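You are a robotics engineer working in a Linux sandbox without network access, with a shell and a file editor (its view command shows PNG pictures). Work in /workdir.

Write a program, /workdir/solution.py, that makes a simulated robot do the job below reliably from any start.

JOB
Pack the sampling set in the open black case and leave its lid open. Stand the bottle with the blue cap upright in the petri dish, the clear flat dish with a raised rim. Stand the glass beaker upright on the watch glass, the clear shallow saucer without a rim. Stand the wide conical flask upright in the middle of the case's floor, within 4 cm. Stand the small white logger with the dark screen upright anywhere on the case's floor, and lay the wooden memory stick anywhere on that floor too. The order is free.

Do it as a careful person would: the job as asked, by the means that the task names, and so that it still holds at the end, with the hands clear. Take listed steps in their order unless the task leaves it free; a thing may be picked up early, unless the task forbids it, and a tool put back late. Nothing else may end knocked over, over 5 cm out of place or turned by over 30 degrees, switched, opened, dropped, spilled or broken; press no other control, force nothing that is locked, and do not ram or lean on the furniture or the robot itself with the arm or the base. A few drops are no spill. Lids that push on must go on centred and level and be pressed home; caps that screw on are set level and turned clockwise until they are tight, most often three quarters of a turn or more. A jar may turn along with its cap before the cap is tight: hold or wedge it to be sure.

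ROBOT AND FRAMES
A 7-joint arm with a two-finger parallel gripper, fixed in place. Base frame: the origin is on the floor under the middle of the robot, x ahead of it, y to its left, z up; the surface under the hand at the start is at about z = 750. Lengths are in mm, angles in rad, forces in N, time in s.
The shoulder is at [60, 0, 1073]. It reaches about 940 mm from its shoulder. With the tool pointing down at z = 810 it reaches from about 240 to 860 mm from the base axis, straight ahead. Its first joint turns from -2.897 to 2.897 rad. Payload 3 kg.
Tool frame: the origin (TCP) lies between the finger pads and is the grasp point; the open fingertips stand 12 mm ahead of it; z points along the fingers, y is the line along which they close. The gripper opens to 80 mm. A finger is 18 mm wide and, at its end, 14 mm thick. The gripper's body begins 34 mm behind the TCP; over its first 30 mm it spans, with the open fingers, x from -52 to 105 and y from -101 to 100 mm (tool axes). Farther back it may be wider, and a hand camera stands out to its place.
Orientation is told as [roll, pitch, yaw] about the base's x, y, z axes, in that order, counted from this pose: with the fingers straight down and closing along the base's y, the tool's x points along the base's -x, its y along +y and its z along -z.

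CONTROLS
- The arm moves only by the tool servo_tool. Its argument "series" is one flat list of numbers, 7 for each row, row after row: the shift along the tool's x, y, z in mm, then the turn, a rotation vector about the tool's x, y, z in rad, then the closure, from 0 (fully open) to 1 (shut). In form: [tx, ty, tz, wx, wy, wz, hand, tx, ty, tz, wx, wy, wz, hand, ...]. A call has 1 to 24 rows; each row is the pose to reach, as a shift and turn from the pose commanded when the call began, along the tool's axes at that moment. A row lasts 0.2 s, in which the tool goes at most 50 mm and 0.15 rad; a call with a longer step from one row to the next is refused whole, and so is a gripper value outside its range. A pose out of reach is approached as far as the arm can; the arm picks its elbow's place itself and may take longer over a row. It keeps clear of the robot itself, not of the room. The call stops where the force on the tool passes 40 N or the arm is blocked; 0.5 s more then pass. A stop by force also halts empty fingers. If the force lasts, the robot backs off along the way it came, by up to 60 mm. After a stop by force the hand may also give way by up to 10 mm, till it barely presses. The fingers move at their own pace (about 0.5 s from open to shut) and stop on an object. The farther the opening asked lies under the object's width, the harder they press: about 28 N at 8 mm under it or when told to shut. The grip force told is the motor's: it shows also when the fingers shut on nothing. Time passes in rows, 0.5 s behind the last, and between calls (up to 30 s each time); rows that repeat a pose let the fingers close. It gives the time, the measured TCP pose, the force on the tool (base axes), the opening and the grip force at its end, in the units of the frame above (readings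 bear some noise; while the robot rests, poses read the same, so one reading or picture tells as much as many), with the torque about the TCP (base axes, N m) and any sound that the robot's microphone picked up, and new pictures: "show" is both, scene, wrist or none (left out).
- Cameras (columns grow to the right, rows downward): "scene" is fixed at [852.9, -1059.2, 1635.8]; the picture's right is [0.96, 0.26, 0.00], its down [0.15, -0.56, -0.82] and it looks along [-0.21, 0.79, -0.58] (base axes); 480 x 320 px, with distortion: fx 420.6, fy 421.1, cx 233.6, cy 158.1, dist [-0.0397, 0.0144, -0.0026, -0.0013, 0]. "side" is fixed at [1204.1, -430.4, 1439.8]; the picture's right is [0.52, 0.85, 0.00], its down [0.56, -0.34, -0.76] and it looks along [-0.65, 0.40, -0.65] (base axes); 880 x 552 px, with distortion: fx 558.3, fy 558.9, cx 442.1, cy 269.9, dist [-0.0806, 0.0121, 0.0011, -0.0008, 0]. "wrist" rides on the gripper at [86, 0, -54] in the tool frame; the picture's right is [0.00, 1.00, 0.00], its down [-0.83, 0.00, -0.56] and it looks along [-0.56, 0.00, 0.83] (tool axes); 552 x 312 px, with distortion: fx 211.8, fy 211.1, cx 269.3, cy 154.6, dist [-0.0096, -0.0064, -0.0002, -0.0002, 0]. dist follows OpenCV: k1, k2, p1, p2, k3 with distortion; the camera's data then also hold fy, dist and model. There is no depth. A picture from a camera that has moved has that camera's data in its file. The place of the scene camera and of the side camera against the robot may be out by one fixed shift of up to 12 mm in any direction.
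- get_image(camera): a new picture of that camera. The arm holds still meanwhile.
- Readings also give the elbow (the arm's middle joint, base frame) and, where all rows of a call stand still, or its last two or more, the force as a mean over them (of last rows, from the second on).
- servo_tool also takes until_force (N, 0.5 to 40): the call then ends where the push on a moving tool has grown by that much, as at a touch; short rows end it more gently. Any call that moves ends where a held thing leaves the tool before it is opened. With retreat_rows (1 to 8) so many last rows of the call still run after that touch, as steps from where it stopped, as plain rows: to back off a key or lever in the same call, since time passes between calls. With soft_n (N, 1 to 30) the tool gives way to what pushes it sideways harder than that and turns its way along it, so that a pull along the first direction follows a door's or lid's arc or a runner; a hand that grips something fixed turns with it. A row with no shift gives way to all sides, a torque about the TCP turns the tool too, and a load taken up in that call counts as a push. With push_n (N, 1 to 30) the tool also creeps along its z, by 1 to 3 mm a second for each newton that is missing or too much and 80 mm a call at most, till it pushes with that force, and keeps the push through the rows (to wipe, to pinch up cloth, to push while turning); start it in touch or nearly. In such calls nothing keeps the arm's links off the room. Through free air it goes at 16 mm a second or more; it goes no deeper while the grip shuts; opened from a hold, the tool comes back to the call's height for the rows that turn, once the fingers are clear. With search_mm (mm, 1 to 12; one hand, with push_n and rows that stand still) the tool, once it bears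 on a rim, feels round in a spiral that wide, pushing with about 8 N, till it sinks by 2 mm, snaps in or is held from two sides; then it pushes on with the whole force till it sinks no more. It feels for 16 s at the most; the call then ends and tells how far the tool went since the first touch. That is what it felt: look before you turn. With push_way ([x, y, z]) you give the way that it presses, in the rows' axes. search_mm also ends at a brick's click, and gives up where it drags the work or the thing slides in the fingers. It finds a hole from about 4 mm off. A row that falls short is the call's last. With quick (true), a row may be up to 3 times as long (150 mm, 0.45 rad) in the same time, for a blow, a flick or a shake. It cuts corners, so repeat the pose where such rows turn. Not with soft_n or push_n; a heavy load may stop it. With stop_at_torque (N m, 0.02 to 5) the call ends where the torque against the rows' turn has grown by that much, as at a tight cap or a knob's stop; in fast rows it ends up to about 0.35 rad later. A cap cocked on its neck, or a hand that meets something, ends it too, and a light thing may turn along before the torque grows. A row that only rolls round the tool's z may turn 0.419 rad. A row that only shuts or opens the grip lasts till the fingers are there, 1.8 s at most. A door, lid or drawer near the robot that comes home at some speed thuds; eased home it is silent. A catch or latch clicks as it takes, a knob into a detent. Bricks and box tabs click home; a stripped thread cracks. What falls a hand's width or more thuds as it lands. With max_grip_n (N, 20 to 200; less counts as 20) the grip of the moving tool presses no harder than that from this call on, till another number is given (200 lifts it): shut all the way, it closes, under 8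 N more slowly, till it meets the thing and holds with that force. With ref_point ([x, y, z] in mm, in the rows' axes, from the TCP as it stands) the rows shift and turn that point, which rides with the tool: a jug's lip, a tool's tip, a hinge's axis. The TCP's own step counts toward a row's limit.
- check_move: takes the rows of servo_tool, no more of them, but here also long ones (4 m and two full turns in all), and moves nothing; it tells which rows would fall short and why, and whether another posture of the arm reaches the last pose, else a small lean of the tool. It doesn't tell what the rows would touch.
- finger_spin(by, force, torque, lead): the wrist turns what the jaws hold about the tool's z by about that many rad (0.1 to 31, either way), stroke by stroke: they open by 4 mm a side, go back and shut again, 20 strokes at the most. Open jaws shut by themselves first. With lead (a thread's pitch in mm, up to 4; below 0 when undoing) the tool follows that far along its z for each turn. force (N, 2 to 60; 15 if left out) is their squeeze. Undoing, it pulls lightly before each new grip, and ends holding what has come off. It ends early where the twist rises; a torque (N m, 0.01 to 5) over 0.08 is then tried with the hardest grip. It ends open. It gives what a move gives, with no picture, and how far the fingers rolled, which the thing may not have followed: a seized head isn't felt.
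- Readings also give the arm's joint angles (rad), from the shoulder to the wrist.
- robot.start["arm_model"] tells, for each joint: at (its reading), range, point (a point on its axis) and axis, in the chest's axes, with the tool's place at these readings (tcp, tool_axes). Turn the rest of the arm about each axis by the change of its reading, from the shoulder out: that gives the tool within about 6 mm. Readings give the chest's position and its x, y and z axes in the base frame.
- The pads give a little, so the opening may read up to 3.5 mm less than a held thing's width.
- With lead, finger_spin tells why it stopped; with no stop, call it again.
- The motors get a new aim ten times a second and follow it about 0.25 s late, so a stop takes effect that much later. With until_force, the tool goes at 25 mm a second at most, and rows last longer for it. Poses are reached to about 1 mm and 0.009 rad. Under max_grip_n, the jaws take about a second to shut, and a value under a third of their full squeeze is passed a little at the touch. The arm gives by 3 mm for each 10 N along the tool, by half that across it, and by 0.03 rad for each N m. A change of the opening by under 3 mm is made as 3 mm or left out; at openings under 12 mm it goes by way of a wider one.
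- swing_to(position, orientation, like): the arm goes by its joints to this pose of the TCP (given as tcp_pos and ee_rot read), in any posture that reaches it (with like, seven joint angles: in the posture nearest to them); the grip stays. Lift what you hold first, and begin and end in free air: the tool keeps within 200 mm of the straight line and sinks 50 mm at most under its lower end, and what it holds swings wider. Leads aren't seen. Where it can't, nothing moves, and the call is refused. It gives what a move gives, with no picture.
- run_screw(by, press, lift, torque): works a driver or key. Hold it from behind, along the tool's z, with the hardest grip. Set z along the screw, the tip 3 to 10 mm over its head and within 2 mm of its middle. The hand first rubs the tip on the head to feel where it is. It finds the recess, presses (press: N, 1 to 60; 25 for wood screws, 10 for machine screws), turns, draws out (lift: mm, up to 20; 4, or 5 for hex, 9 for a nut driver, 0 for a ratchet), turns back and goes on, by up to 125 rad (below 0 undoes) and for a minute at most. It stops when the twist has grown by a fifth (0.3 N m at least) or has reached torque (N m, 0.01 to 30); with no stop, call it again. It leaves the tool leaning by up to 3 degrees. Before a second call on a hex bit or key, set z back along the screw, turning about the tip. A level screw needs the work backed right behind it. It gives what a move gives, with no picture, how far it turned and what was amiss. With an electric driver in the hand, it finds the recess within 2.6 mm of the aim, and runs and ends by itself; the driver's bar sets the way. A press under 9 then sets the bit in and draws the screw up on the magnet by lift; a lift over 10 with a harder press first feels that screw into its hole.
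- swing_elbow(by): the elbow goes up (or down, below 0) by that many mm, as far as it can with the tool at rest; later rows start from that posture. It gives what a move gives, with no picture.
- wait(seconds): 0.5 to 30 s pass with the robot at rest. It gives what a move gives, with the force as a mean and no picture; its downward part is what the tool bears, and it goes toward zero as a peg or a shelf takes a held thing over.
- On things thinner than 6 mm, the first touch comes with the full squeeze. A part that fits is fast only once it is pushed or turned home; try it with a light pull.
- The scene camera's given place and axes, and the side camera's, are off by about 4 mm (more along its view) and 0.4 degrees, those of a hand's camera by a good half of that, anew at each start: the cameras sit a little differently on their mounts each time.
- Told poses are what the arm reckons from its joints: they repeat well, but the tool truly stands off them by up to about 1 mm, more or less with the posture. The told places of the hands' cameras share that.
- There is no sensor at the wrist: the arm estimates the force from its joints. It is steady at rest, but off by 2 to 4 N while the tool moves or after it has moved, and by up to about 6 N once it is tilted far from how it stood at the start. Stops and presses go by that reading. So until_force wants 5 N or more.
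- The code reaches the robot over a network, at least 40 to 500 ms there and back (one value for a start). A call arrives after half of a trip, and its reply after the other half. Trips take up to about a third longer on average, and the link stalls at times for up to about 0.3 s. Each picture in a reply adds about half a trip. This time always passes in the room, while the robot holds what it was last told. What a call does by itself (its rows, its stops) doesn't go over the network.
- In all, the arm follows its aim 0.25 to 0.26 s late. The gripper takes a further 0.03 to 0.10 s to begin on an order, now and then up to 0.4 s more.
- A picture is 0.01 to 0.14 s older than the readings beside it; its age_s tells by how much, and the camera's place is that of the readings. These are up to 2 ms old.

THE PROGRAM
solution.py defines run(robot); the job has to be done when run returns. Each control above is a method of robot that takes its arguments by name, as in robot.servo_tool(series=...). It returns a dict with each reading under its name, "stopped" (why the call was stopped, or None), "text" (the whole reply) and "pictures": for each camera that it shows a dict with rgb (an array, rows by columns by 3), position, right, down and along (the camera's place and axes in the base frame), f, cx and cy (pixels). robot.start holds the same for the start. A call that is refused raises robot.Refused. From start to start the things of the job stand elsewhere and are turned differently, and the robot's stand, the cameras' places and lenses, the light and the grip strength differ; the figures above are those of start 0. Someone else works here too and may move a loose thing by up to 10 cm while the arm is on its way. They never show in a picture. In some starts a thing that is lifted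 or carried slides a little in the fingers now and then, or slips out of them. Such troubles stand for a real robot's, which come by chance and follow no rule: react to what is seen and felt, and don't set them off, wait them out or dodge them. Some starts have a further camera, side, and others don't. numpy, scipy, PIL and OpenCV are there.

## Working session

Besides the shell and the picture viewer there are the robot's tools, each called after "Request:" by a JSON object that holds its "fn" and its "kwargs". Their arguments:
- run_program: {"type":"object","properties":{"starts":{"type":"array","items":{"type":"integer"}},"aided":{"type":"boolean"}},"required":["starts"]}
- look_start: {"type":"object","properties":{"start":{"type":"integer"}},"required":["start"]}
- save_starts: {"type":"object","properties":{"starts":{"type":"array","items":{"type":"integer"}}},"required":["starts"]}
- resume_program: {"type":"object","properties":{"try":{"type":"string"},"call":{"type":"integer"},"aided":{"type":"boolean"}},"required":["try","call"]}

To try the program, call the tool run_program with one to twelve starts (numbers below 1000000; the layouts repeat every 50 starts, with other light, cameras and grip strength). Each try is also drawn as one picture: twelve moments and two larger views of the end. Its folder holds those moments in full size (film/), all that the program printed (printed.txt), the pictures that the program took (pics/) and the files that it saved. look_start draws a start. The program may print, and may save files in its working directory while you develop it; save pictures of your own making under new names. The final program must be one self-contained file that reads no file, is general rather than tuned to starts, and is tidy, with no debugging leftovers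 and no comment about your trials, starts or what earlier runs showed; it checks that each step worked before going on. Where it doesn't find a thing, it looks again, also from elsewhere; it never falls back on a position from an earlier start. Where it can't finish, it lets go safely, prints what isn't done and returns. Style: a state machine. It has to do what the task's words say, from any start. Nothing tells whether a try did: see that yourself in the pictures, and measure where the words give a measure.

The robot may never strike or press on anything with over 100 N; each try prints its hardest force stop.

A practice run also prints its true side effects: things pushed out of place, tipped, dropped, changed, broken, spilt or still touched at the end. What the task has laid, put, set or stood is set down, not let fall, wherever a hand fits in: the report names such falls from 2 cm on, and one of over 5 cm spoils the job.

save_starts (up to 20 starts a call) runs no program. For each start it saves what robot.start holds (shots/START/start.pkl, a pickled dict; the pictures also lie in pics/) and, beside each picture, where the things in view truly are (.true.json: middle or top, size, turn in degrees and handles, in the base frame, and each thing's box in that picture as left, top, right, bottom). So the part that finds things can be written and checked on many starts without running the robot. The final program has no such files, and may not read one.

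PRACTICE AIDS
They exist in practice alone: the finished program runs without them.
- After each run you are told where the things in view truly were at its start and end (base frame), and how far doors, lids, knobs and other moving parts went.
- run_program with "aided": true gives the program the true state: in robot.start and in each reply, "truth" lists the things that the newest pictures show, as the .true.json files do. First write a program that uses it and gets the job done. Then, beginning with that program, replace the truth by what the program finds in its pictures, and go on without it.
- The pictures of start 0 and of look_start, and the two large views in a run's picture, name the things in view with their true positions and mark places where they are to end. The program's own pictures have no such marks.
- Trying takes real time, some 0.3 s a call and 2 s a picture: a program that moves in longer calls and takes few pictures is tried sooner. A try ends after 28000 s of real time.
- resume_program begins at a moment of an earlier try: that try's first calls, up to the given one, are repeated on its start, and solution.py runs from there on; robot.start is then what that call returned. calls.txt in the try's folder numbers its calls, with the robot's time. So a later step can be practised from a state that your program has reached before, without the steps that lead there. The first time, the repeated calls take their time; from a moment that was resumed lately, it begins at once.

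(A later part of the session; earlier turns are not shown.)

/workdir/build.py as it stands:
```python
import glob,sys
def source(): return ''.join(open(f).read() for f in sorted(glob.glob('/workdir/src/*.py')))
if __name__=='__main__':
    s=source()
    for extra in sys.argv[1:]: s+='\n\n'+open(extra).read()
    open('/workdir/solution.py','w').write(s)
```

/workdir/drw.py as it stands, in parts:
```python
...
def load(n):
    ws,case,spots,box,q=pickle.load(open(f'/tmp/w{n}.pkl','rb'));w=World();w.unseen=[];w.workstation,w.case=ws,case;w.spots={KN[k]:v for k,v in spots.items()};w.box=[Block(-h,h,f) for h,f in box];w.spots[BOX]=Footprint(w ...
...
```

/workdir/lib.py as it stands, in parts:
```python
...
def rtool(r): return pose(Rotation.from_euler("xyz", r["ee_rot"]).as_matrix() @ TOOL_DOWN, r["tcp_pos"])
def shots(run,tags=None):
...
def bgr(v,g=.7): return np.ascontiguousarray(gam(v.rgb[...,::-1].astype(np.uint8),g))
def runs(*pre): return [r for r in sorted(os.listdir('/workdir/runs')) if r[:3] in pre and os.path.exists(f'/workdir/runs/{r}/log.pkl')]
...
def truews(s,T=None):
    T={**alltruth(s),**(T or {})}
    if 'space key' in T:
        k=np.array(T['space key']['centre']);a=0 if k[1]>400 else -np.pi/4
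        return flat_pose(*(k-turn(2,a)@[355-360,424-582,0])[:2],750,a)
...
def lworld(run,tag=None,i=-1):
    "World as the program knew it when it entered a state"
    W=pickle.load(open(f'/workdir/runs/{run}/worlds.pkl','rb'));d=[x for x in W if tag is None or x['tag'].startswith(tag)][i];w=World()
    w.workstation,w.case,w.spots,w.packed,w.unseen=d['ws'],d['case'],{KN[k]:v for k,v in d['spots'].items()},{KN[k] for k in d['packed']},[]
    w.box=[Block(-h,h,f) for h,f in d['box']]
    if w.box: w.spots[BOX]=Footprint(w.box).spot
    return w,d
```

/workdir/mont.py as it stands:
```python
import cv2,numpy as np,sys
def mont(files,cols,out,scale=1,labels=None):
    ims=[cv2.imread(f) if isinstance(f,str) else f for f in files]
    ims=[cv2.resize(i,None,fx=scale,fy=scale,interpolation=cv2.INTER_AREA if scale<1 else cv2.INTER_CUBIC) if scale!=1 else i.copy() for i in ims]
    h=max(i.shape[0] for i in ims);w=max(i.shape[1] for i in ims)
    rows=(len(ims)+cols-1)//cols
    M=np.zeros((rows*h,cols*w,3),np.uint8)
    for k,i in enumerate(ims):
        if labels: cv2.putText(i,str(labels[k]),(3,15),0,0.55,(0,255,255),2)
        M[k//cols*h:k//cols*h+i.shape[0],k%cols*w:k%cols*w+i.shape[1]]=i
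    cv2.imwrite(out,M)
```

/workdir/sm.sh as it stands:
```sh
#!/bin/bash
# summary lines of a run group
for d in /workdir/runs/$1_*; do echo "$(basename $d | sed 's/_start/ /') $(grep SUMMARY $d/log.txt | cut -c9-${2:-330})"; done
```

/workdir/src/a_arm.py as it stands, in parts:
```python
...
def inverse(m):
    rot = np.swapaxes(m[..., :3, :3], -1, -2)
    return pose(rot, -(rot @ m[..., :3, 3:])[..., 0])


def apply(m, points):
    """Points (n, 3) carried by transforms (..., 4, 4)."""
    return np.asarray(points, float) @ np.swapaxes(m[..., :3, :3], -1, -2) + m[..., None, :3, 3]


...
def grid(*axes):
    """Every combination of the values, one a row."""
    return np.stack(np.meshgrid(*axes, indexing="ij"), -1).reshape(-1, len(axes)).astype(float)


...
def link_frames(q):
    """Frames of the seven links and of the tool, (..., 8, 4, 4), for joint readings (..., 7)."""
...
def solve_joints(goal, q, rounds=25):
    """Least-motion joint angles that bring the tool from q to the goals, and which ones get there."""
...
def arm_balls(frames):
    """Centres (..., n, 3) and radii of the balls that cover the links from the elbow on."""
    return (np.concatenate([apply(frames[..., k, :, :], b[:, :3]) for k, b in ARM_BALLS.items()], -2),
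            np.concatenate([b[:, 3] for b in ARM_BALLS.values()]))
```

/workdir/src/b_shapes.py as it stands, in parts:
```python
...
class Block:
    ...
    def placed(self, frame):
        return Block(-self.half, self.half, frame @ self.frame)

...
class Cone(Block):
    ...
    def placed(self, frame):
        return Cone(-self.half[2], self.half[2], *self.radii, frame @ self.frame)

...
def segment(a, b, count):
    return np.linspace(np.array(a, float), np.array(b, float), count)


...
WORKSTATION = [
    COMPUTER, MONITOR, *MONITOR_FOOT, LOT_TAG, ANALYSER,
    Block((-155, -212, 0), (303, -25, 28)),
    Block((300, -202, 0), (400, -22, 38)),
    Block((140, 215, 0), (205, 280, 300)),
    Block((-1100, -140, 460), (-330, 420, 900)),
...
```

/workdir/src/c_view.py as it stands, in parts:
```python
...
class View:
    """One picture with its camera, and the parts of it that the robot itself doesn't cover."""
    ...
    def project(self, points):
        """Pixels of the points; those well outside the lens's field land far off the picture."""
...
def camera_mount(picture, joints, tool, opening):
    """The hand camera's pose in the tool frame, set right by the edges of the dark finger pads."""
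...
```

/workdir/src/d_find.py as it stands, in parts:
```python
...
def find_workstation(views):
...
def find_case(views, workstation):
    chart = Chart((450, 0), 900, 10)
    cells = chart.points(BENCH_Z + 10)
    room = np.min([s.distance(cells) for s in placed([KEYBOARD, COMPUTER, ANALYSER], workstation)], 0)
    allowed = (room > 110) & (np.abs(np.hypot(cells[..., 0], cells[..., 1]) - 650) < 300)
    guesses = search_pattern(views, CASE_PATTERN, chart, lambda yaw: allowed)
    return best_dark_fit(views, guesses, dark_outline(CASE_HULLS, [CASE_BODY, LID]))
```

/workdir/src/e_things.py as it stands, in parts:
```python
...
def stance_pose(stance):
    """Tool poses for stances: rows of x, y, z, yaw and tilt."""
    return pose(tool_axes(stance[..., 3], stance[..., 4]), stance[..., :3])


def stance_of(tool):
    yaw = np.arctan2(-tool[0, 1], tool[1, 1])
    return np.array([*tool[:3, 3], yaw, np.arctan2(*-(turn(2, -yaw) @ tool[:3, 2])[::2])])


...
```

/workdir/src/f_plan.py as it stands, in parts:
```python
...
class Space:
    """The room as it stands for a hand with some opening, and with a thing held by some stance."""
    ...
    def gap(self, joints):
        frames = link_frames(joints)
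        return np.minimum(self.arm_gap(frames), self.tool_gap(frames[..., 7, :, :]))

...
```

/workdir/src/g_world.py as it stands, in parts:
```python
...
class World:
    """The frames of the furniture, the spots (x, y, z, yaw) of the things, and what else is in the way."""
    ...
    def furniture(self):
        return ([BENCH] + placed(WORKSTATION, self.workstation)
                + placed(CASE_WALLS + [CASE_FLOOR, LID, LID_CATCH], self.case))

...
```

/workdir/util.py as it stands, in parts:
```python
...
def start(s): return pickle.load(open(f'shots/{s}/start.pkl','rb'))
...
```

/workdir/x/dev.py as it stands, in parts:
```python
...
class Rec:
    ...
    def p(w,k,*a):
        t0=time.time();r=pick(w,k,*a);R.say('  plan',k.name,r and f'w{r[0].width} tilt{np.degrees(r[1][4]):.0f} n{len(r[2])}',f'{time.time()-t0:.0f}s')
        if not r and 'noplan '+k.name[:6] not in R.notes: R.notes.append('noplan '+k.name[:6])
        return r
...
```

```bash
cd /workdir && grep -A9 '^push_box' runs/024_start243/log.txt | cut -c1-200; echo; grep -A9 '^push_box' runs/010_start143/log.txt | cut -c1-200; grep 'box 0\.' runs/010_start143/log.txt; ./sm.sh 010 200
```

```text
push_box box
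    19 servo 38 [598.2, -222.6, 996.9] [0.2, -0.6, 0.5] 0.0 20.6  
    20 swing 40 [566.4, -300.0, 953.7] [0.7, 0.9, 1.9] 0.0 20.2  
    21 swing 42 [566.5, -299.5, 853.7] [0.1, 0.0, 1.0] 0.0 20.3  
    22 servo 45 [572.5, -281.6, 790.6] [-0.3, -1.7, 0.6] 0.0 19.7  
    23 servo 46 [577.5, -276.3, 790.8] [0.2, -1.8, 2.0] 0.0 20.3  
    24 servo 48 [566.3, -298.9, 852.9] [0.7, 0.5, 1.4] 0.0 20.2  
inspect_case box
    25 servo 49 [566.4, -298.9, 852.9] [0.7, 0.5, 1.4] 80.0 0.0  
    26 swing 50 [566.4, -299.0, 962.8] [1.2, 0.6, 1.5] 80.0 0.1  
--
push_box box
    36 servo 69 [600.8, -222.9, 996.4] [1.2, 0.8, -0.2] 0.0 22.0  
    37 swing 72 [567.2, -298.3, 953.8] [0.6, -0.3, -1.2] 0.0 21.7  
    38 swing 73 [568.2, -298.2, 852.9] [0.2, -1.2, 1.4] 0.0 21.8  
    39 servo 76 [573.1, -281.0, 790.8] [0.8, -0.6, 0.7] 0.0 21.7  
    40 servo 77 [578.3, -275.2, 790.8] [1.4, -0.4, 2.1] 0.0 21.3  
    41 servo 80 [567.2, -298.0, 853.2] [0.6, -0.5, 1.6] 0.0 21.8  
inspect_case box
    42 servo 81 [567.3, -298.0, 853.2] [0.7, -0.7, 1.8] 79.6 0.2  
    43 swing 82 [568.8, -297.4, 963.6] [1.4, 0.4, -0.3] 79.6 0.1  

push_box box
    19 servo 44 [599.8, -224.8, 1000.3] [-0.8, -0.2, 0.0] 0.0 24.6  
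    20 swing 47 [566.5, -313.0, 956.0] [-0.7, 0.5, 0.0] 0.0 25.5  
    21 swing 48 [567.0, -313.4, 845.5] [-0.7, 1.0, 1.6] 0.0 25.0  
    22 servo 52 [568.1, -286.1, 786.1] [1.0, 1.0, 1.7] 0.0 25.1  
    23 servo 55 [592.1, -263.8, 786.2] [-1.5, -0.3, 0.4] 0.0 25.0  
  MOVED black box lid [ 655. -228.  808.] [ 670. -213.  812.] 20
  MOVED small black box [ 659. -226.  796.] [ 673. -212.  800.] 20
    24 servo 58 [565.9, -312.6, 846.4] [-1.3, -0.7, -0.3] 0.0 24.8  
inspect_case box
  box 0.69 [ 656.7 -228.6  805.7] [([655.0, -228.0, 808.0], -137.0, 16), ([659.0, -226.0, 796.0], -137.0, 16)]
  box 0.72 [ 671.4 -214.1  809.4] [([670.0, -213.0, 812.0], -137.0, 20), ([673.0, -212.0, 800.0], -137.0, 20)]
010 102 woo log bea2 bot2 fla16 482s calls145 push_box box; moved black box lid 16 t0 @push_box box; moved small black box 13 t0 @push_box box
010 117 woo log bea243!BAD(z750,t0) bot2 fla396!BAD(z750,t0) 490s calls124 push_box box; moved watch glass 66 t0 @push_box box; moved black box lid 22 t0 @push_box box; moved small black box 20 t0 @pu
010 118 woo log bea367!BAD(z750,t0) bot2 fla8 531s calls116 noplan beaker; noplan beaker; noplan beaker; noplan beaker; noplan beaker; noplan beaker; noplan beaker; noplan beaker; noplan beaker; nopla
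010 126 woo log bea1 bot1 fla22 506s calls139 moved small black box 7 t90 @grasp box; moved watch glass 1 t0 @grasp box; moved small black box 25 t90 @grasp box; moved black box lid 25 t90 @grasp box;
010 136 woo log bea3 bot2 fla24 575s calls159 push_box box; moved black box lid 24 t0 @push_box box; moved small black box 23 t0 @push_box box; refused; refused; moved lot tag 702 t90 @carry bottle
010 143 woo log bea3 bot3 fla23 568s calls146 moved lot tag 702 t7 @survey ; push_box box; moved black box lid 22 t20 @push_box box; moved small black box 20 t20 @push_box box
010 150 woo log bea2 bot1 fla28 479s calls152 moved watch glass 2 t0 @grasp box; moved small black box 24 t86 @grasp box; moved black box lid 24 t86 @grasp box; shift box; moved watch glass 5 t0 @shif
010 151 woo log bea1 bot0 fla3 500s calls148 relocate logger; refused; noplan bottle; shift bottle; moved water bottle 81 t0 @shift bottle; moved water bottle 25 t0 @shift bottle; relocate bottle
```

```bash
cd /workdir && cat src/d_find.py; ls shots | wc -l; cat t39.py; sed -n '/^WORKSTATION/,/^$/p;/^COMPUTER/,/^$/p' src/b_shapes.py | head -50
```

```text
# ---------------------------------------------------------------- finding the workstation and the case

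def rectangle(x0, y0, x1, y1, z, count=8):
    corners = [(x0, y0, z), (x1, y0, z), (x1, y1, z), (x0, y1, z), (x0, y0, z)]
    return np.vstack([segment(a, b, count + 1)[:-1] for a, b in zip(corners, corners[1:])])


def lid_points(xs, lengths):
    points = apply(HINGE, grid(xs, -np.array(lengths), [-9]))
    points[:, 2] = np.round(points[:, 2])
    return points


WORKSTATION_PATTERN = [
    (np.vstack([rectangle(-138, -195, 286, -44, 20), segment((-100, -119, 20), (250, -119, 20), 8)]), 1.0),
    (grid([15, 90, 170, 250, 323], [15, 70, 130], [90]), 0.7),
    (np.vstack([segment((-175, -200, 0), (-175, 100, 0), 8), segment((-160, -230, 0), (150, -225, 0), 8),
                segment((-160, 5, 0), (-40, 5, 0), 4)]), -1.0),
    (grid([-290, -230], [-230, -120, 0, 120], [0]), -0.5),
]
CASE_PATTERN = [
    (np.vstack([rectangle(-133, -113, 133, 113, 20), grid([-60, 60], [-50, 30], [20])]), 1.0),
    (lid_points([-130, -60, 60, 130], [60, 150, 235]), 0.8),
    (np.vstack([segment((-170, 100, 20), (-170, -130, 20), 8), segment((-150, -150, 20), (150, -150, 20), 9),
                segment((170, 100, 20), (170, -130, 20), 8)]), -1.0),
    (np.vstack([lid_points([-170, 170], [60, 150, 235]), lid_points([-120, -60, 0, 60, 120], [280])]), -0.4),
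]


WORKSTATION_HULLS = [grid([0, 336], [-2, 293], [4, COMPUTER_TOP]),
                     apply(KEYBOARD.frame, np.vstack([grid([-223, 223], [-87], [-8, -3]), grid([-223, 223], [87], [-8, 6])]))]
CASE_HULLS = [rounded(144, 124.5, 12.5, 10, 39), apply(HINGE, rounded(144, 124.5, 12.5, -17, -3) - (0, 125, 0))]


def dark_outline(hulls, blocks, others=()):
    """A matcher for the outlines of dark bodies, which fill the blocks, against the light bench."""
    def matcher(view, frame, reach):
        return [Match(view, outline(apply(frame, hull), view.eye, 80), view.grey, step_up(0.3), reach,
                      placed(blocks[:k] + blocks[k + 1:], frame) + list(others)) for k, hull in enumerate(hulls)]
    return matcher


def best_dark_fit(views, guesses, matcher):
    """Of the scored guesses, the one that fits best: its frame and its share of agreeing edges."""
    fits = [(score, *fit(frame, views, matcher, LEVEL, (10, 6, 4))) for score, frame in guesses]
    return max(fits, key=lambda f: 0.5 * f[0] + f[2])[1:]


def find_workstation(views):
    chart = Chart((450, 0), 950, 12)

    def faces_robot(yaw):
        robot = -chart.xy @ turn(2, yaw)[:2, :2]
        return (robot[..., 1] < -350) & (np.linalg.norm(robot, axis=-1) < 1000)

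    guesses = search_pattern(views, WORKSTATION_PATTERN, chart, faces_robot)
    return best_dark_fit(views, guesses, dark_outline(WORKSTATION_HULLS, [COMPUTER, KEYBOARD]))


def find_case(views, workstation):
    chart = Chart((450, 0), 900, 10)
    cells = chart.points(BENCH_Z + 10)
    room = np.min([s.distance(cells) for s in placed([KEYBOARD, COMPUTER, ANALYSER], workstation)], 0)
    allowed = (room > 110) & (np.abs(np.hypot(cells[..., 0], cells[..., 1]) - 650) < 300)
    guesses = search_pattern(views, CASE_PATTERN, chart, lambda yaw: allowed)
    return best_dark_fit(views, guesses, dark_outline(CASE_HULLS, [CASE_BODY, LID]))
60
from lib import *
import glob
src=build.source();i=src.index('def camera_mount');j=src.index('# ------',i)
exec(src[i:j].replace('def camera_mount','def cm2').replace('return inverse(tool) @ max(fits, key=lambda f: f[0])[1]','return inverse(tool) @ max(fits, key=lambda f: f[0])[1],max(f[0] for f in fits),inverse(tool)@fits[22][1],fits[22][0]'))
R={}
for s in range(60): R[s]=start(s)
for r in runs('009','010','012','013','014','015','023'): R[int(r.split('start')[1])]=pickle.load(open(f'runs/{r}/log.pkl','rb'))[0][2]
A=[]
for s,r in R.items():
    p=r['pictures']['wrist'];tool=rtool(r);t0=time.time()
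    M,g,M1,g1=cm2(p,np.array(r['joint angles']),tool,r['opening']);M0=inverse(tool)@told_frame(p);D=inverse(M0)@M
    A.append([*D[:3,3],*np.degrees(rotvec(D[:3,:3])),g,*M[:3,3],*M0[:3,3]])
    if np.linalg.norm((M-M1)[:3,3])>.7 or g<.8: print(s,D[:3,3],np.degrees(rotvec(D[:3,:3])),round(g,2),'| single',(inverse(M0)@M1)[:3,3],round(g1,2),f'{time.time()-t0:.1f}s')
A=np.array(A);print(len(A),A.mean(0),A.std(0),np.abs(A).max(0),sep='\n')
COMPUTER_TOP = 96.0
COMPUTER = Block((0, 0, 0), (338, 298, COMPUTER_TOP))
KEYBOARD = Block((-223, -87, 0), (223, 87, 22), flat_pose(74, -119, 0, 0.025))
MONITOR = Block((-150, 0, 0), (480, 62, 385), pose(turn(0, -0.06), (0, 186, 180)))
MONITOR_FOOT = [Cone(COMPUTER_TOP, 107, r, r, pose(at=(182 + x, 195, 0))) for x, r in ((-45, 82), (0, 101), (45, 82))]
LOT_TAG = Block((120, 68, COMPUTER_TOP), (210, 195, 107))
ANALYSER = Block((-1100, -240, 0), (-350, 420, 460))
WORKSTATION = [
WORKSTATION = [
    COMPUTER, MONITOR, *MONITOR_FOOT, LOT_TAG, ANALYSER,
    COMPUTER, MONITOR, *MONITOR_FOOT, LOT_TAG, ANALYSER,
    Block((-155, -212, 0), (303, -25, 28)),
    Block((-155, -212, 0), (303, -25, 28)),
    Block((300, -202, 0), (400, -22, 38)),
    Block((300, -202, 0), (400, -22, 38)),
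    Block((140, 215, 0), (205, 280, 300)),
    Block((140, 215, 0), (205, 280, 300)),
    Block((-1100, -140, 460), (-330, 420, 900)),
    Block((-1100, -140, 460), (-330, 420, 900)),
    Block((-400, 30, 440), (-120, 420, 900)),
    Block((-400, 30, 440), (-120, 420, 900)),
    Block((-400, 250, 0), (1200, 500, 1000)),
    Block((-400, 250, 0), (1200, 500, 1000)),
    Block((455, -560, 0), (1200, -140, 45)),
    Block((455, -560, 0), (1200, -140, 45)),
    Block((640, -560, 0), (1200, -140, 130)),
    Block((640, -560, 0), (1200, -140, 130)),
]
]
```

```bash
cd /workdir && cat > t40.py <<'E'
from lib import *
R={}
for r in runs('009','010','012','013','014','015','023','024'):
    s=int(r.split('start')[1]);L=pickle.load(open(f'runs/{r}/log.pkl','rb'));W=pickle.load(open(f'runs/{r}/worlds.pkl','rb')) if os.path.exists(f'runs/{r}/worlds.pkl') else None
    if W: R[s]=(L[0][2],W[-1]['ws'],W[-1]['case'])
for s,(r,ws,case) in sorted(R.items()):
    tool=rtool(r);J=np.array(r['joint angles']);M=camera_mount(r['pictures']['wrist'],J,tool,r['opening'])
    V=[View(p,J,r['opening'],tool@M if c=='wrist' else None) for c,p in r['pictures'].items()]
    f,a=find_workstation(V);c,b=find_case(V,f)
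    w=World();w.workstation,w.case=ws,case
    sp=Space(w.furniture(),80);st=stance_of(tool);g=[sp.gap(J)]
    for z in (1090,1170):
        s2=st.copy();s2[2]=max(z,st[2]);j2=solve_joints(stance_pose(s2[None]),J[None],12)[0][0];g.append(sp.gap(j2))
    ew,ec=np.linalg.norm((f-ws)[:3,3]),np.linalg.norm((c-case)[:3,3])
    if min(a,b)<.4 or min(g)<25 or max(ew,ec)>15: print(s,len(V),tool[:3,3].round(),f'ws {a:.2f} e{ew:.0f} case {b:.2f} e{ec:.0f}','gaps',np.round(g),'case in ws',(inverse(ws)@case)[:2,3].round())
print(len(R))
E
python t40.py
```

```text
101 3 [ 359.  326. 1085.] ws 0.26 e1 case 0.33 e9 gaps [40. 40. 40.] case in ws [ 232. -509.]
102 3 [ 495.  -86. 1102.] ws 0.43 e11 case 0.38 e12 gaps [40. 40. 40.] case in ws [ 277. -429.]
109 3 [ 424. -218. 1058.] ws 0.39 e4 case 0.38 e4 gaps [40. 40. 40.] case in ws [ 244. -412.]
113 3 [ 426.  -76. 1057.] ws 0.31 e8 case 0.36 e2 gaps [40. 40. 40.] case in ws [ 231. -412.]
114 3 [ 528.   64. 1141.] ws 0.39 e28 case 0.40 e10 gaps [40. 40. 40.] case in ws [ 269. -550.]
115 3 [ 395.  129. 1094.] ws 0.44 e13 case 0.32 e15 gaps [40. 40. 40.] case in ws [ 257. -445.]
117 3 [ 164.  367. 1105.] ws 0.36 e14 case 0.37 e9 gaps [31. 31. 34.] case in ws [ 270. -432.]
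118 3 [ 478.   83. 1099.] ws 0.27 e7 case 0.38 e9 gaps [40. 40. 40.] case in ws [ 291. -377.]
122 3 [ 458. -253. 1080.] ws 0.43 e26 case 0.42 e1 gaps [40. 40. 40.] case in ws [ 286. -470.]
126 3 [ 394.   43. 1076.] ws 0.41 e15 case 0.38 e11 gaps [40. 40. 40.] case in ws [ 293. -407.]
128 3 [ 364. -190. 1058.] ws 0.53 e18 case 0.33 e8 gaps [40. 40. 40.] case in ws [ 278. -431.]
136 3 [ 398. -104. 1056.] ws 0.38 e7 case 0.39 e3 gaps [26. 38. 40.] case in ws [ 273. -425.]
143 3 [ 332.  242. 1142.] ws 0.58 e16 case 0.51 e3 gaps [ 7.  7. 13.] case in ws [ 260. -459.]
150 3 [ 501.   35. 1127.] ws 0.26 e5 case 0.25 e5 gaps [40. 40. 40.] case in ws [ 310. -379.]
151 3 [ 479.  -72. 1053.] ws 0.45 e19 case 0.38 e8 gaps [10. 26. 40.] case in ws [ 231. -510.]
202 3 [ 306.  382. 1127.] ws 0.39 e14 case 0.46 e1 gaps [40. 40. 40.] case in ws [ 276. -429.]
205 3 [ 469.  203. 1086.] ws 0.67 e14 case 0.57 e4 gaps [22. 25. 40.] case in ws [ 302. -445.]
206 3 [ 403.  -20. 1033.] ws 0.39 e4 case 0.62 e7 gaps [40. 40. 40.] case in ws [ 295. -499.]
211 3 [ 432. -243. 1111.] ws 0.27 e14 case 0.42 e4 gaps [37. 38. 40.] case in ws [ 248. -402.]
212 3 [ 325.  360. 1117.] ws 0.39 e16 case 0.45 e6 gaps [40. 40. 40.] case in ws [ 253. -386.]
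217 3 [ 311.  372. 1127.] ws 0.39 e5 case 0.29 e7 gaps [40. 40. 40.] case in ws [ 271. -433.]
219 3 [ 359. -108. 1080.] ws 0.24 e14 case 0.33 e14 gaps [40. 40. 40.] case in ws [ 285. -563.]
220 3 [ 490.   82. 1137.] ws 0.39 e30 case 0.34 e13 gaps [40. 40. 40.] case in ws [ 283. -419.]
221 3 [ 399.   99. 1083.] ws 0.36 e11 case 0.41 e12 gaps [40. 40. 40.] case in ws [ 275. -450.]
222 3 [ 431.  -18. 1104.] ws 0.41 e17 case 0.52 e9 gaps [40. 40. 40.] case in ws [ 285. -471.]
223 3 [ 402.  303. 1096.] ws 0.48 e12 case 0.40 e7 gaps [40. 40. 40.] case in ws [ 272. -410.]
224 3 [ -11. -473. 1123.] ws 0.48 e15 case 0.37 e8 gaps [40. 40. 40.] case in ws [ 242. -411.]
225 3 [ 484.  233. 1121.] ws 0.30 e18 case 0.36 e5 gaps [40. 40. 40.] case in ws [ 313. -434.]
226 3 [ 468.  128. 1045.] ws 0.37 e10 case 0.22 e12 gaps [40. 40. 40.] case in ws [ 294. -410.]
229 3 [ 450.  219. 1056.] ws 0.41 e8 case 0.38 e7 gaps [40. 40. 40.] case in ws [ 302. -444.]
230 3 [ 436.  -38. 1043.] ws 0.50 e12 case 0.23 e7 gaps [40. 40. 40.] case in ws [ 201. -439.]
232 3 [ 211. -469. 1101.] ws 0.49 e6 case 0.29 e8 gaps [33. 33. 33.] case in ws [ 237. -412.]
233 3 [ 321. -364. 1111.] ws 0.38 e4 case 0.40 e9 gaps [40. 40. 40.] case in ws [ 249. -475.]
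236 3 [ 425.  -57. 1083.] ws 0.28 e13 case 0.35 e6 gaps [40. 40. 40.] case in ws [ 274. -424.]
237 3 [ 334. -189. 1051.] ws 0.40 e5 case 0.55 e8 gaps [40. 40. 40.] case in ws [ 374. -591.]
239 3 [ 362. -194. 1035.] ws 0.31 e9 case 0.45 e2 gaps [40. 40. 40.] case in ws [ 239. -412.]
241 3 [ 525.   22. 1103.] ws 0.41 e22 case 0.38 e1 gaps [37. 37. 40.] case in ws [ 287. -436.]
244 3 [ 395.  113. 1060.] ws 0.36 e24 case 0.42 e17 gaps [40. 40. 40.] case in ws [ 184. -460.]
246 3 [ 353. -141. 1091.] ws 0.51 e13 case 0.29 e5 gaps [40. 40. 40.] case in ws [ 260. -459.]
247 3 [ 468.  126. 1056.] ws 0.29 e12 case 0.25 e3 gaps [40. 40. 40.] case in ws [ 252. -398.]
262 3 [ 498.  256. 1133.] ws 0.23 e12 case 0.35 e4 gaps [40. 40. 40.] case in ws [ 254. -383.]
270 3 [ 439.  205. 1058.] ws 0.38 e7 case 0.53 e1 gaps [40. 40. 40.] case in ws [ 283. -419.]
349 3 [ 455.  -14. 1061.] ws 0.33 e7 case 0.33 e8 gaps [40. 40. 40.] case in ws [ 290. -528.]
67
```

```bash
cd /workdir && ls runs/024_start226/pics | head -8; python - <<'E'
from lib import *
import cv2
S=shots('024_start226');ims=[cv2.resize(bgr(s['view']),(640,400)) for s in S[:4]]
print([(s['cam'],s['n']) for s in S[:4]],S[0]['tool'][:3,3],S[0]['joints'])
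cv2.imwrite('v/a.png',np.vstack([np.hstack(ims[:2]),np.hstack(ims[2:4])]))
E
```

```text
000_scene.json
000_scene.png
000_side.json
000_side.png
000_wrist.json
000_wrist.png
002_wrist.json
002_wrist.png
[('scene', 0), ('wrist', 0), ('side', 0), ('wrist', 2)] [ 468.3  127.9 1044.6] [ 0.3  -0.33  0.    2.5   0.    0.98  0.3 ]
```

```bash
cd /workdir && python - <<'E'
from lib import *
import cv2
S=shots('024_start226')
w,d=lworld('024_start226')
J=S[3]['joints'];c,r=arm_balls(link_frames(J));print(J);print(apply(inverse(w.workstation),c).round()[-14:],r[-14:])
print(w.workstation)
ims=[cv2.resize(bgr(S[k]['view']),(880,560),interpolation=cv2.INTER_CUBIC) for k in (0,2)]
cv2.imwrite('v/a.png',np.vstack(ims))
E
ls runs/024_start226/film; grep -l 'leant' runs/0*/log.txt
```

```text
[ 0.3  -0.39  0.01  2.4  -0.    1.13  0.3 ]
[[-183. -227.  557.]
 [-225. -204.  557.]
 [-275. -316.  615.]
 [-271. -277.  597.]
 [-261. -242.  580.]
 [-149. -244.  557.]
 [-131. -203.  567.]
 [-116. -162.  591.]
 [-115. -162.  548.]
 [-115. -162.  488.]
 [ -90. -207.  476.]
 [ -70. -187.  476.]
 [ -70. -224.  472.]
 [ -53. -207.  472.]] [57. 57. 42. 42. 42. 52. 52. 52. 52. 48. 26. 26. 26. 26.]
[[  0.7    0.71   0.   663.37]
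 [ -0.71   0.7    0.   159.59]
 [  0.     0.     1.   750.  ]
 [  0.     0.     0.     1.  ]]
00_0s.png
01_25s.png
02_50s.png
03_91s.png
04_116s.png
05_149s.png
06_187s.png
07_238s.png
08_302s.png
09_393s.png
10_489s.png
11_581s.png
runs/024_start226/log.txt
runs/024_start245/log.txt
```

View /workdir/v/a.png

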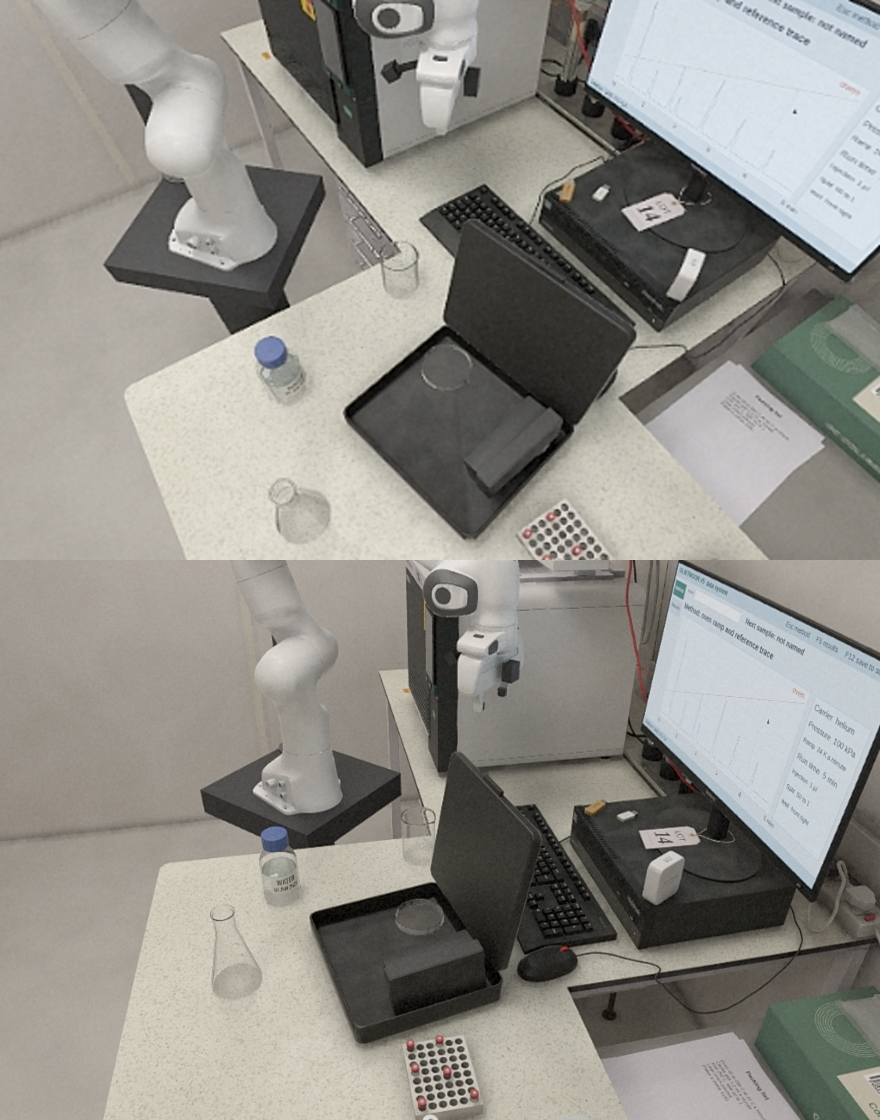

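```bash
cd /workdir && grep -B4 -A3 'leant' runs/024_start245/log.txt | cut -c1-300 | head -20; cat t28.py | head -30; python - <<'E'
from lib import *
# which saved views see the region above the analyser?
best=[]
for s in range(60):
    ws=truews(s)
    if ws is None: continue
    d=start(s)
    for c in ('scene','side'):
        if c not in d['pictures']: continue
        v=View(d['pictures'][c],np.array(d['joint angles']),d['opening'],None)
        P=apply(ws,[(-200,-220,660),(-200,-220,850),(-400,0,800)])
        px=v.project(P) if hasattr(v,'project') else None
        best.append((min(px[:,1]),s,c,px.round().tolist()))
for b in sorted(best,reverse=True)[:8]: print(b)
E
```

```text
  slide [-0.  0.  0.] true [ 1. -2. -1.] 0
hoist beaker
    88 servo 163 [385.3, 346.4, 1009.6] [1.5, -1.5, -3.5] 68.4 20.0  
carry beaker
    89 swing 166 [247.5, 368.2, 1167.2] [0.7, -1.2, -1.4] 68.4 20.3 the arm was blocked; the commanded pose is now the measured one ['the wrist leant on something, up to 35 N', 'stops so far: 1']
retry beaker
carry beaker
    90 swing 168 [460.1, 261.7, 1214.7] [0.3, 2.4, -1.7] 68.4 20.1  ['the wrist leant on something, up to 10 N', 'stops so far: 1']
    91 swing 170 [570.5, 326.4, 1089.6] [-1.2, 0.5, 0.1] 68.4 19.7  ['stops so far: 1']
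    92 swing 172 [569.6, 327.1, 919.1] [0.2, 0.7, -1.7] 68.4 20.0  ['stops so far: 1']
aim beaker
from lib import *
from mont import mont
def show(run,ns,kind,g=.7,z=1.4):
    W=pickle.load(open(f'runs/{run}/worlds.pkl','rb'));ims=[]
    for s in shots(run):
        if s['n'] not in ns: continue
        i=max(k for k,x in enumerate(W) if x['n']<=s['n']);w,d=lworld(run,None,i);v=s['view'];im=cv2.resize(bgr(v,g),None,fx=z,fy=z)
        if kind in w.spots:
            known=spot_frame(w.spots[kind]);f,a=kind.looks.refit(known,[v],w.blinds())
            for fr,c in ((known,(0,255,0)),(f,(0,0,255))):
                for shape,_,_ in kind.looks.parts:
                    p=shape(fr,v.eye)[0]
                    for q in v.project(p)[v.sees(p,w.blinds())]: cv2.circle(im,tuple(map(int,q*z)),1,c,-1)
            print(s['n'],a,kind.looks.refit(known,[v],w.blinds(),(2,))[1])
        ims.append(im)
    return ims
if __name__=='__main__':
    ims=show('014_start241',(112,122),FLASK)+show('014_start206',(108,113),BOTTLE);mont(ims,2,'v/a.png',1,['']*4)
(np.float64(50.564087618210465), 38, 'side', [[341.0, 117.0], [336.0, 51.0], [278.0, 51.0]])
(np.float64(27.938377967490908), 52, 'side', [[379.0, 103.0], [376.0, 41.0], [371.0, 28.0]])
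(np.float64(27.63328660396334), 58, 'side', [[373.0, 101.0], [370.0, 35.0], [336.0, 28.0]])
(np.float64(24.889157600138333), 25, 'side', [[355.0, 102.0], [350.0, 40.0], [315.0, 25.0]])
(np.float64(17.390277602837102), 2, 'scene', [[178.0, 59.0], [175.0, 20.0], [152.0, 17.0]])
(np.float64(-46.04926723092973), 27, 'side', [[504.0, 36.0], [508.0, -46.0], [589.0, -33.0]])
(np.float64(-57.687210914343666), 18, 'side', [[539.0, 27.0], [545.0, -58.0], [654.0, -42.0]])
(np.float64(-67.00321335452134), 50, 'side', [[373.0, 28.0], [368.0, -60.0], [372.0, -67.0]])
```

```bash
cd /workdir && cat > t41.py <<'E'
from lib import *
import cv2
ims=[]
def draw(im,v,solids,z,off):
    for b in solids:
        if not isinstance(b,Block): continue
        C=apply(b.frame,grid(*[(-h,h) for h in b.half]))
        for i in range(8):
            for j in range(i):
                if bin(i^j).count('1')==1:
                    P=segment(C[i],C[j],60);ok=(P-v.eye)@v.frame[:3,2]>100 if hasattr(v,'frame') else np.ones(60,bool)
                    for q in (v.project(P[ok])-off)*z: cv2.circle(im,tuple(map(int,q)),1,(0,0,255),-1)
for s,c in ((38,'side'),(52,'side'),(25,'side'),(27,'side')):
    ws=truews(s);d=start(s);v=View(d['pictures'][c],np.array(d['joint angles']),d['opening'],None)
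    m=v.project(apply(ws,[(-280,-100,560)]))[0];x0=int(m[0]-105);y0=max(int(m[1]-110),0)
    im=cv2.resize(bgr(v,.8)[y0:y0+170,x0:x0+210],None,fx=3,fy=3,interpolation=cv2.INTER_CUBIC)
    draw(im,v,placed(WORKSTATION[6:7]+WORKSTATION[10:12],ws),3,(x0,y0));ims.append(im)
cv2.imwrite('v/a.png',np.vstack([np.hstack(ims[:2]),np.hstack(ims[2:])]))
for run,n in (('024_start226',1),('024_start245',89)):
    w,d=lworld(run);L=pickle.load(open(f'runs/{run}/log.pkl','rb'));J=np.array(L[n][2]['joint angles']);c,r=arm_balls(link_frames(J))
    print(np.column_stack([apply(inverse(w.workstation),c).round(),r])[-16:].astype(int).tolist())
E
python t41.py
```

```text
[[-248, -417, 651, 57], [-251, -369, 632, 57], [-183, -227, 557, 57], [-225, -204, 557, 57], [-275, -316, 615, 42], [-271, -277, 597, 42], [-261, -242, 580, 42], [-149, -244, 557, 52], [-131, -203, 567, 52], [-116, -162, 591, 52], [-115, -162, 548, 52], [-115, -162, 488, 48], [-90, -207, 476, 26], [-70, -187, 476, 26], [-70, -224, 472, 26], [-53, -207, 472, 26]]
[[-264, -475, 682, 57], [-275, -429, 660, 57], [-233, -267, 611, 57], [-276, -260, 592, 57], [-305, -386, 631, 42], [-308, -347, 615, 42], [-304, -309, 601, 42], [-198, -273, 626, 52], [-189, -230, 611, 52], [-185, -181, 607, 52], [-174, -205, 573, 52], [-158, -238, 526, 48], [-105, -235, 526, 26], [-115, -214, 508, 26], [-81, -225, 521, 26], [-89, -207, 507, 26]]
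```

View /workdir/v/a.png

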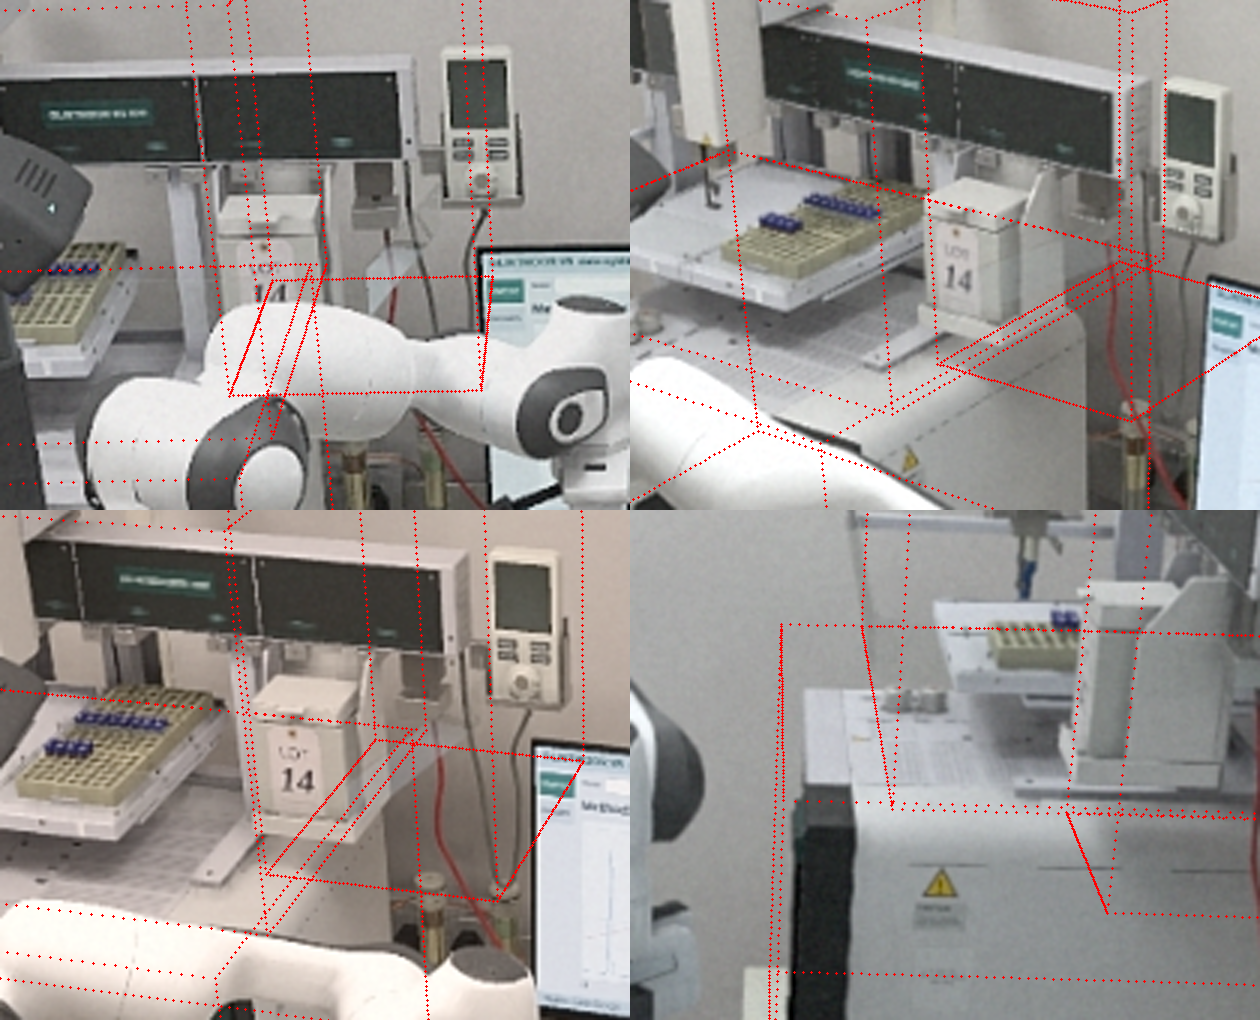

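```bash
cd /workdir && cat > t42.py <<'E'
from lib import *
import cv2
ims=[]
for run,n in (('024_start226',1),('024_start245',89)):
    w,d=lworld(run);L=pickle.load(open(f'runs/{run}/log.pkl','rb'));J=np.array(L[n][2]['joint angles']);c,r=arm_balls(link_frames(J))
    print(run,J,{k:p['position'] for k,p in L[0][2]['pictures'].items()});print(np.column_stack([c.round(),r])[-20:].astype(int).tolist());print(L[n][2]['text'])
E
python t42.py; ls runs/024_start245/film; sed -n '/^ARM_BALLS/,/^]/p' src/*.py | head -30
```

```text
024_start226 [ 0.3  -0.39  0.01  2.4  -0.    1.13  0.3 ] {'scene': array([ 621.1, -684.9, 1682.2]), 'wrist': array([ 381.3,  128.6, 1099.9]), 'side': array([ 1130.4, -1037.2,  1590.6])}
[[1, 40, 1396, 66], [34, -65, 1397, 66], [82, -24, 1414, 66], [133, 23, 1430, 66], [193, 42, 1401, 57], [224, 78, 1382, 57], [374, 130, 1307, 57], [360, 175, 1307, 57], [245, 132, 1365, 42], [275, 157, 1347, 42], [308, 174, 1330, 42], [385, 93, 1307, 52], [427, 110, 1317, 52], [467, 127, 1341, 52], [467, 127, 1298, 52], [467, 127, 1238, 48], [453, 77, 1226, 26], [482, 77, 1226, 26], [455, 51, 1222, 26], [480, 51, 1222, 26]]
time: 2.6
tcp_pos: [467.7, 126.1, 1099.7]
ee_rot: [-0.004, -0.004, 0.003]
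force: [-0.7, 1.7, -0.6]
wrist_torque: [-0.13, -0.08, -0.04]
opening: 80.0
finger_force: 0.0
joint angles: [0.297, -0.391, 0.005, 2.403, -0.003, 1.126, 0.3]
elbow: [18.0, -12.0, 1397.0]
joints allow a turn about the tool's z of: [1.92, -4.712]
the forearm leant on something, up to 42 N
chest position: [0.2, 0.1, 1072.9]
chest axes: [[1.0, 0.0, -0.0001], [0.0, 1.0, 0.0], [0.0001, 0.0, 1.0]]
stops so far: 1
stopped in row 4: the arm was blocked (forearm on something outside); the commanded pose is now the measured one
024_start245 [ 1.08 -0.16  0.22  2.   -0.39  1.8  -0.69] {'scene': array([ 509.6, -207.4, 1674.4]), 'wrist': array([ 120.5,  383.8, 1128.8]), 'side': array([ 593.1,  851.8, 1673.6])}
[[5, 49, 1396, 66], [111, 20, 1400, 66], [100, 79, 1425, 66], [87, 145, 1451, 66], [105, 208, 1432, 57], [95, 254, 1410, 57], [137, 416, 1361, 57], [94, 423, 1342, 57], [65, 297, 1381, 42], [62, 336, 1365, 42], [66, 374, 1351, 42], [172, 411, 1376, 52], [182, 453, 1361, 52], [186, 502, 1357, 52], [197, 478, 1323, 52], [212, 445, 1276, 48], [265, 448, 1276, 26], [256, 469, 1258, 26], [289, 458, 1271, 26], [281, 476, 1257, 26]]
time: 165.7
tcp_pos: [247.5, 368.2, 1167.2]
ee_rot: [-0.007, 0.66, 1.989]
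force: [0.7, -1.2, -1.4]
wrist_torque: [0.15, 0.14, -0.29]
opening: 68.4
finger_force: 20.3
joint angles: [1.077, -0.159, 0.223, 2.002, -0.389, 1.803, -0.695]
elbow: [58.0, 35.1, 1398.0]
the wrist leant on something, up to 35 N
chest position: [0.4, -0.3, 1073.1]
chest axes: [[1.0, 0.0001, -0.0003], [-0.0001, 1.0, 0.0002], [0.0003, -0.0002, 1.0]]
stops so far: 1
stopped: the arm was blocked; the commanded pose is now the measured one
00_0s.png
01_17s.png
02_40s.png
03_65s.png
04_84s.png
05_103s.png
06_117s.png
07_142s.png
08_168s.png
09_201s.png
10_235s.png
11_267s.png
ARM_BALLS = {
    2: balls([(0, 0, -110), (40, 30, -50), (82, 55, 0)], 66),
    3: balls([(0, 0, 55), (-40, 45, 30), (-82, 95, 0)], 66),
    4: np.vstack([balls([(0, 0, -220), (0, 25, -175), (0, 30, 0), (0, 78, 0)], 57),
                  balls([(0, 70, -135), (0, 85, -95), (0, 92, -55)], 42)]),
    5: balls([(0, 0, 8), (45, 10, 5), (88, 33, 0), (88, -10, 0)], 52),
    6: np.vstack([balls([(0, 0, 70)], 48), balls([(25, 45, 82), (45, 25, 82), (45, 62, 86), (62, 45, 86)], 26)]),
}
PALM_BALLS = np.vstack([
    balls(grid([-3, 3], np.linspace(-84, 84, 11), [-51]), 18),
    balls(grid([-5, 5], np.linspace(-80, 80, 7), [-76]), 25),
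    balls(grid([0], np.linspace(-72, 72, 7), [-98]), 32),
    balls(grid([-42], [-8, 8], [-52, -72]), 14),
    balls([(90, 0, -60)], 22), balls([(72, 0, -74), (55, 0, -86)], 13)])


def hand_balls(opening):
    """The hand as balls in the tool frame."""
    finger = np.vstack([balls(grid([-4, 4], [5, 9], [6.5, -2]), 5.8),
                        balls([(0, 10, -12), (0, 14, -21), (0, 16, -30)], (10, 11, 12))])
    finger[:, 1] += opening / 2
    return np.vstack([finger, finger * (1, -1, 1, 1), PALM_BALLS])


def arm_balls(frames):
    """Centres (..., n, 3) and radii of the balls that cover the links from the elbow on."""
    return (np.concatenate([apply(frames[..., k, :, :], b[:, :3]) for k, b in ARM_BALLS.items()], -2),
            np.concatenate([b[:, 3] for b in ARM_BALLS.values()]))
```

View /workdir/runs/024_start245/film.png

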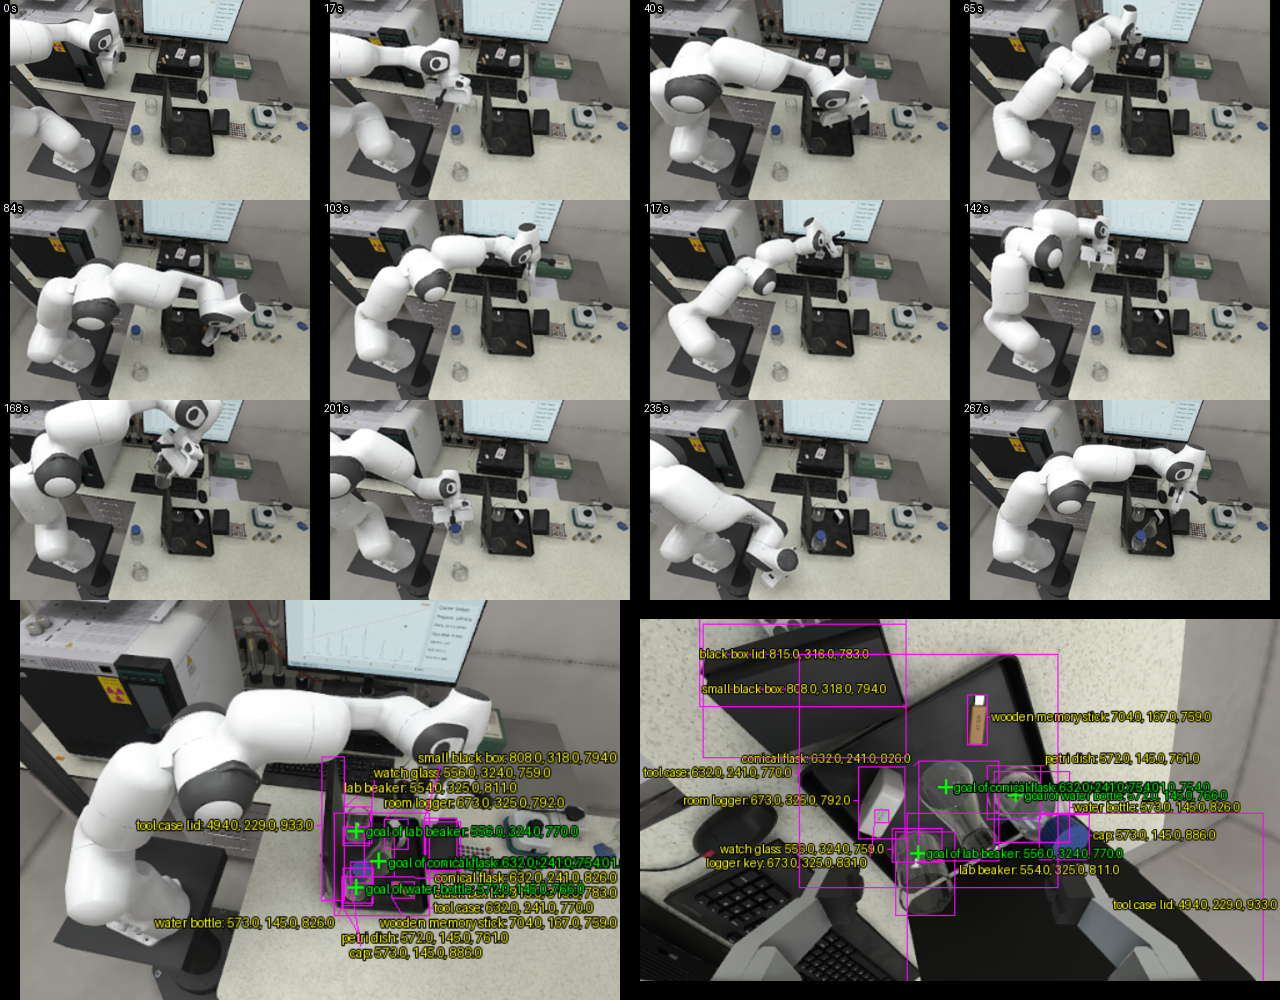

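```bash
cd /workdir && cat > t43.py <<'E'
from lib import *
import cv2
P=np.array([[-225,-204,614],[-183,-227,614],[-275,-316,657],[-261,-242,622],[-198,-273,678],[-189,-230,663],[-185,-181,659]],float)
ims=[]
for s,c in ((38,'side'),(52,'side'),(58,'side'),(25,'side')):
    ws=truews(s);d=start(s);v=View(d['pictures'][c],np.array(d['joint angles']),d['opening'],None)
    im=cv2.resize(bgr(v,.8)[:260,120:560],None,fx=1.5,fy=1.5,interpolation=cv2.INTER_CUBIC)
    for k,q in enumerate((v.project(apply(ws,P))-(120,0))*1.5): cv2.circle(im,tuple(map(int,q)),3,(0,0,255) if k<4 else (255,0,0),-1)
    ims.append(im);print(apply(inverse(ws),[v.eye]))
cv2.imwrite('v/a.png',np.vstack([np.hstack(ims[:2]),np.hstack(ims[2:])]))
E
python t43.py
```

```text
[[    3.2 -2169.5  1319.3]]
[[ 1087.6 -1779.8  1500.3]]
[[  535.5 -2026.4  1395.2]]
[[  513.3 -2009.   1568.7]]
```

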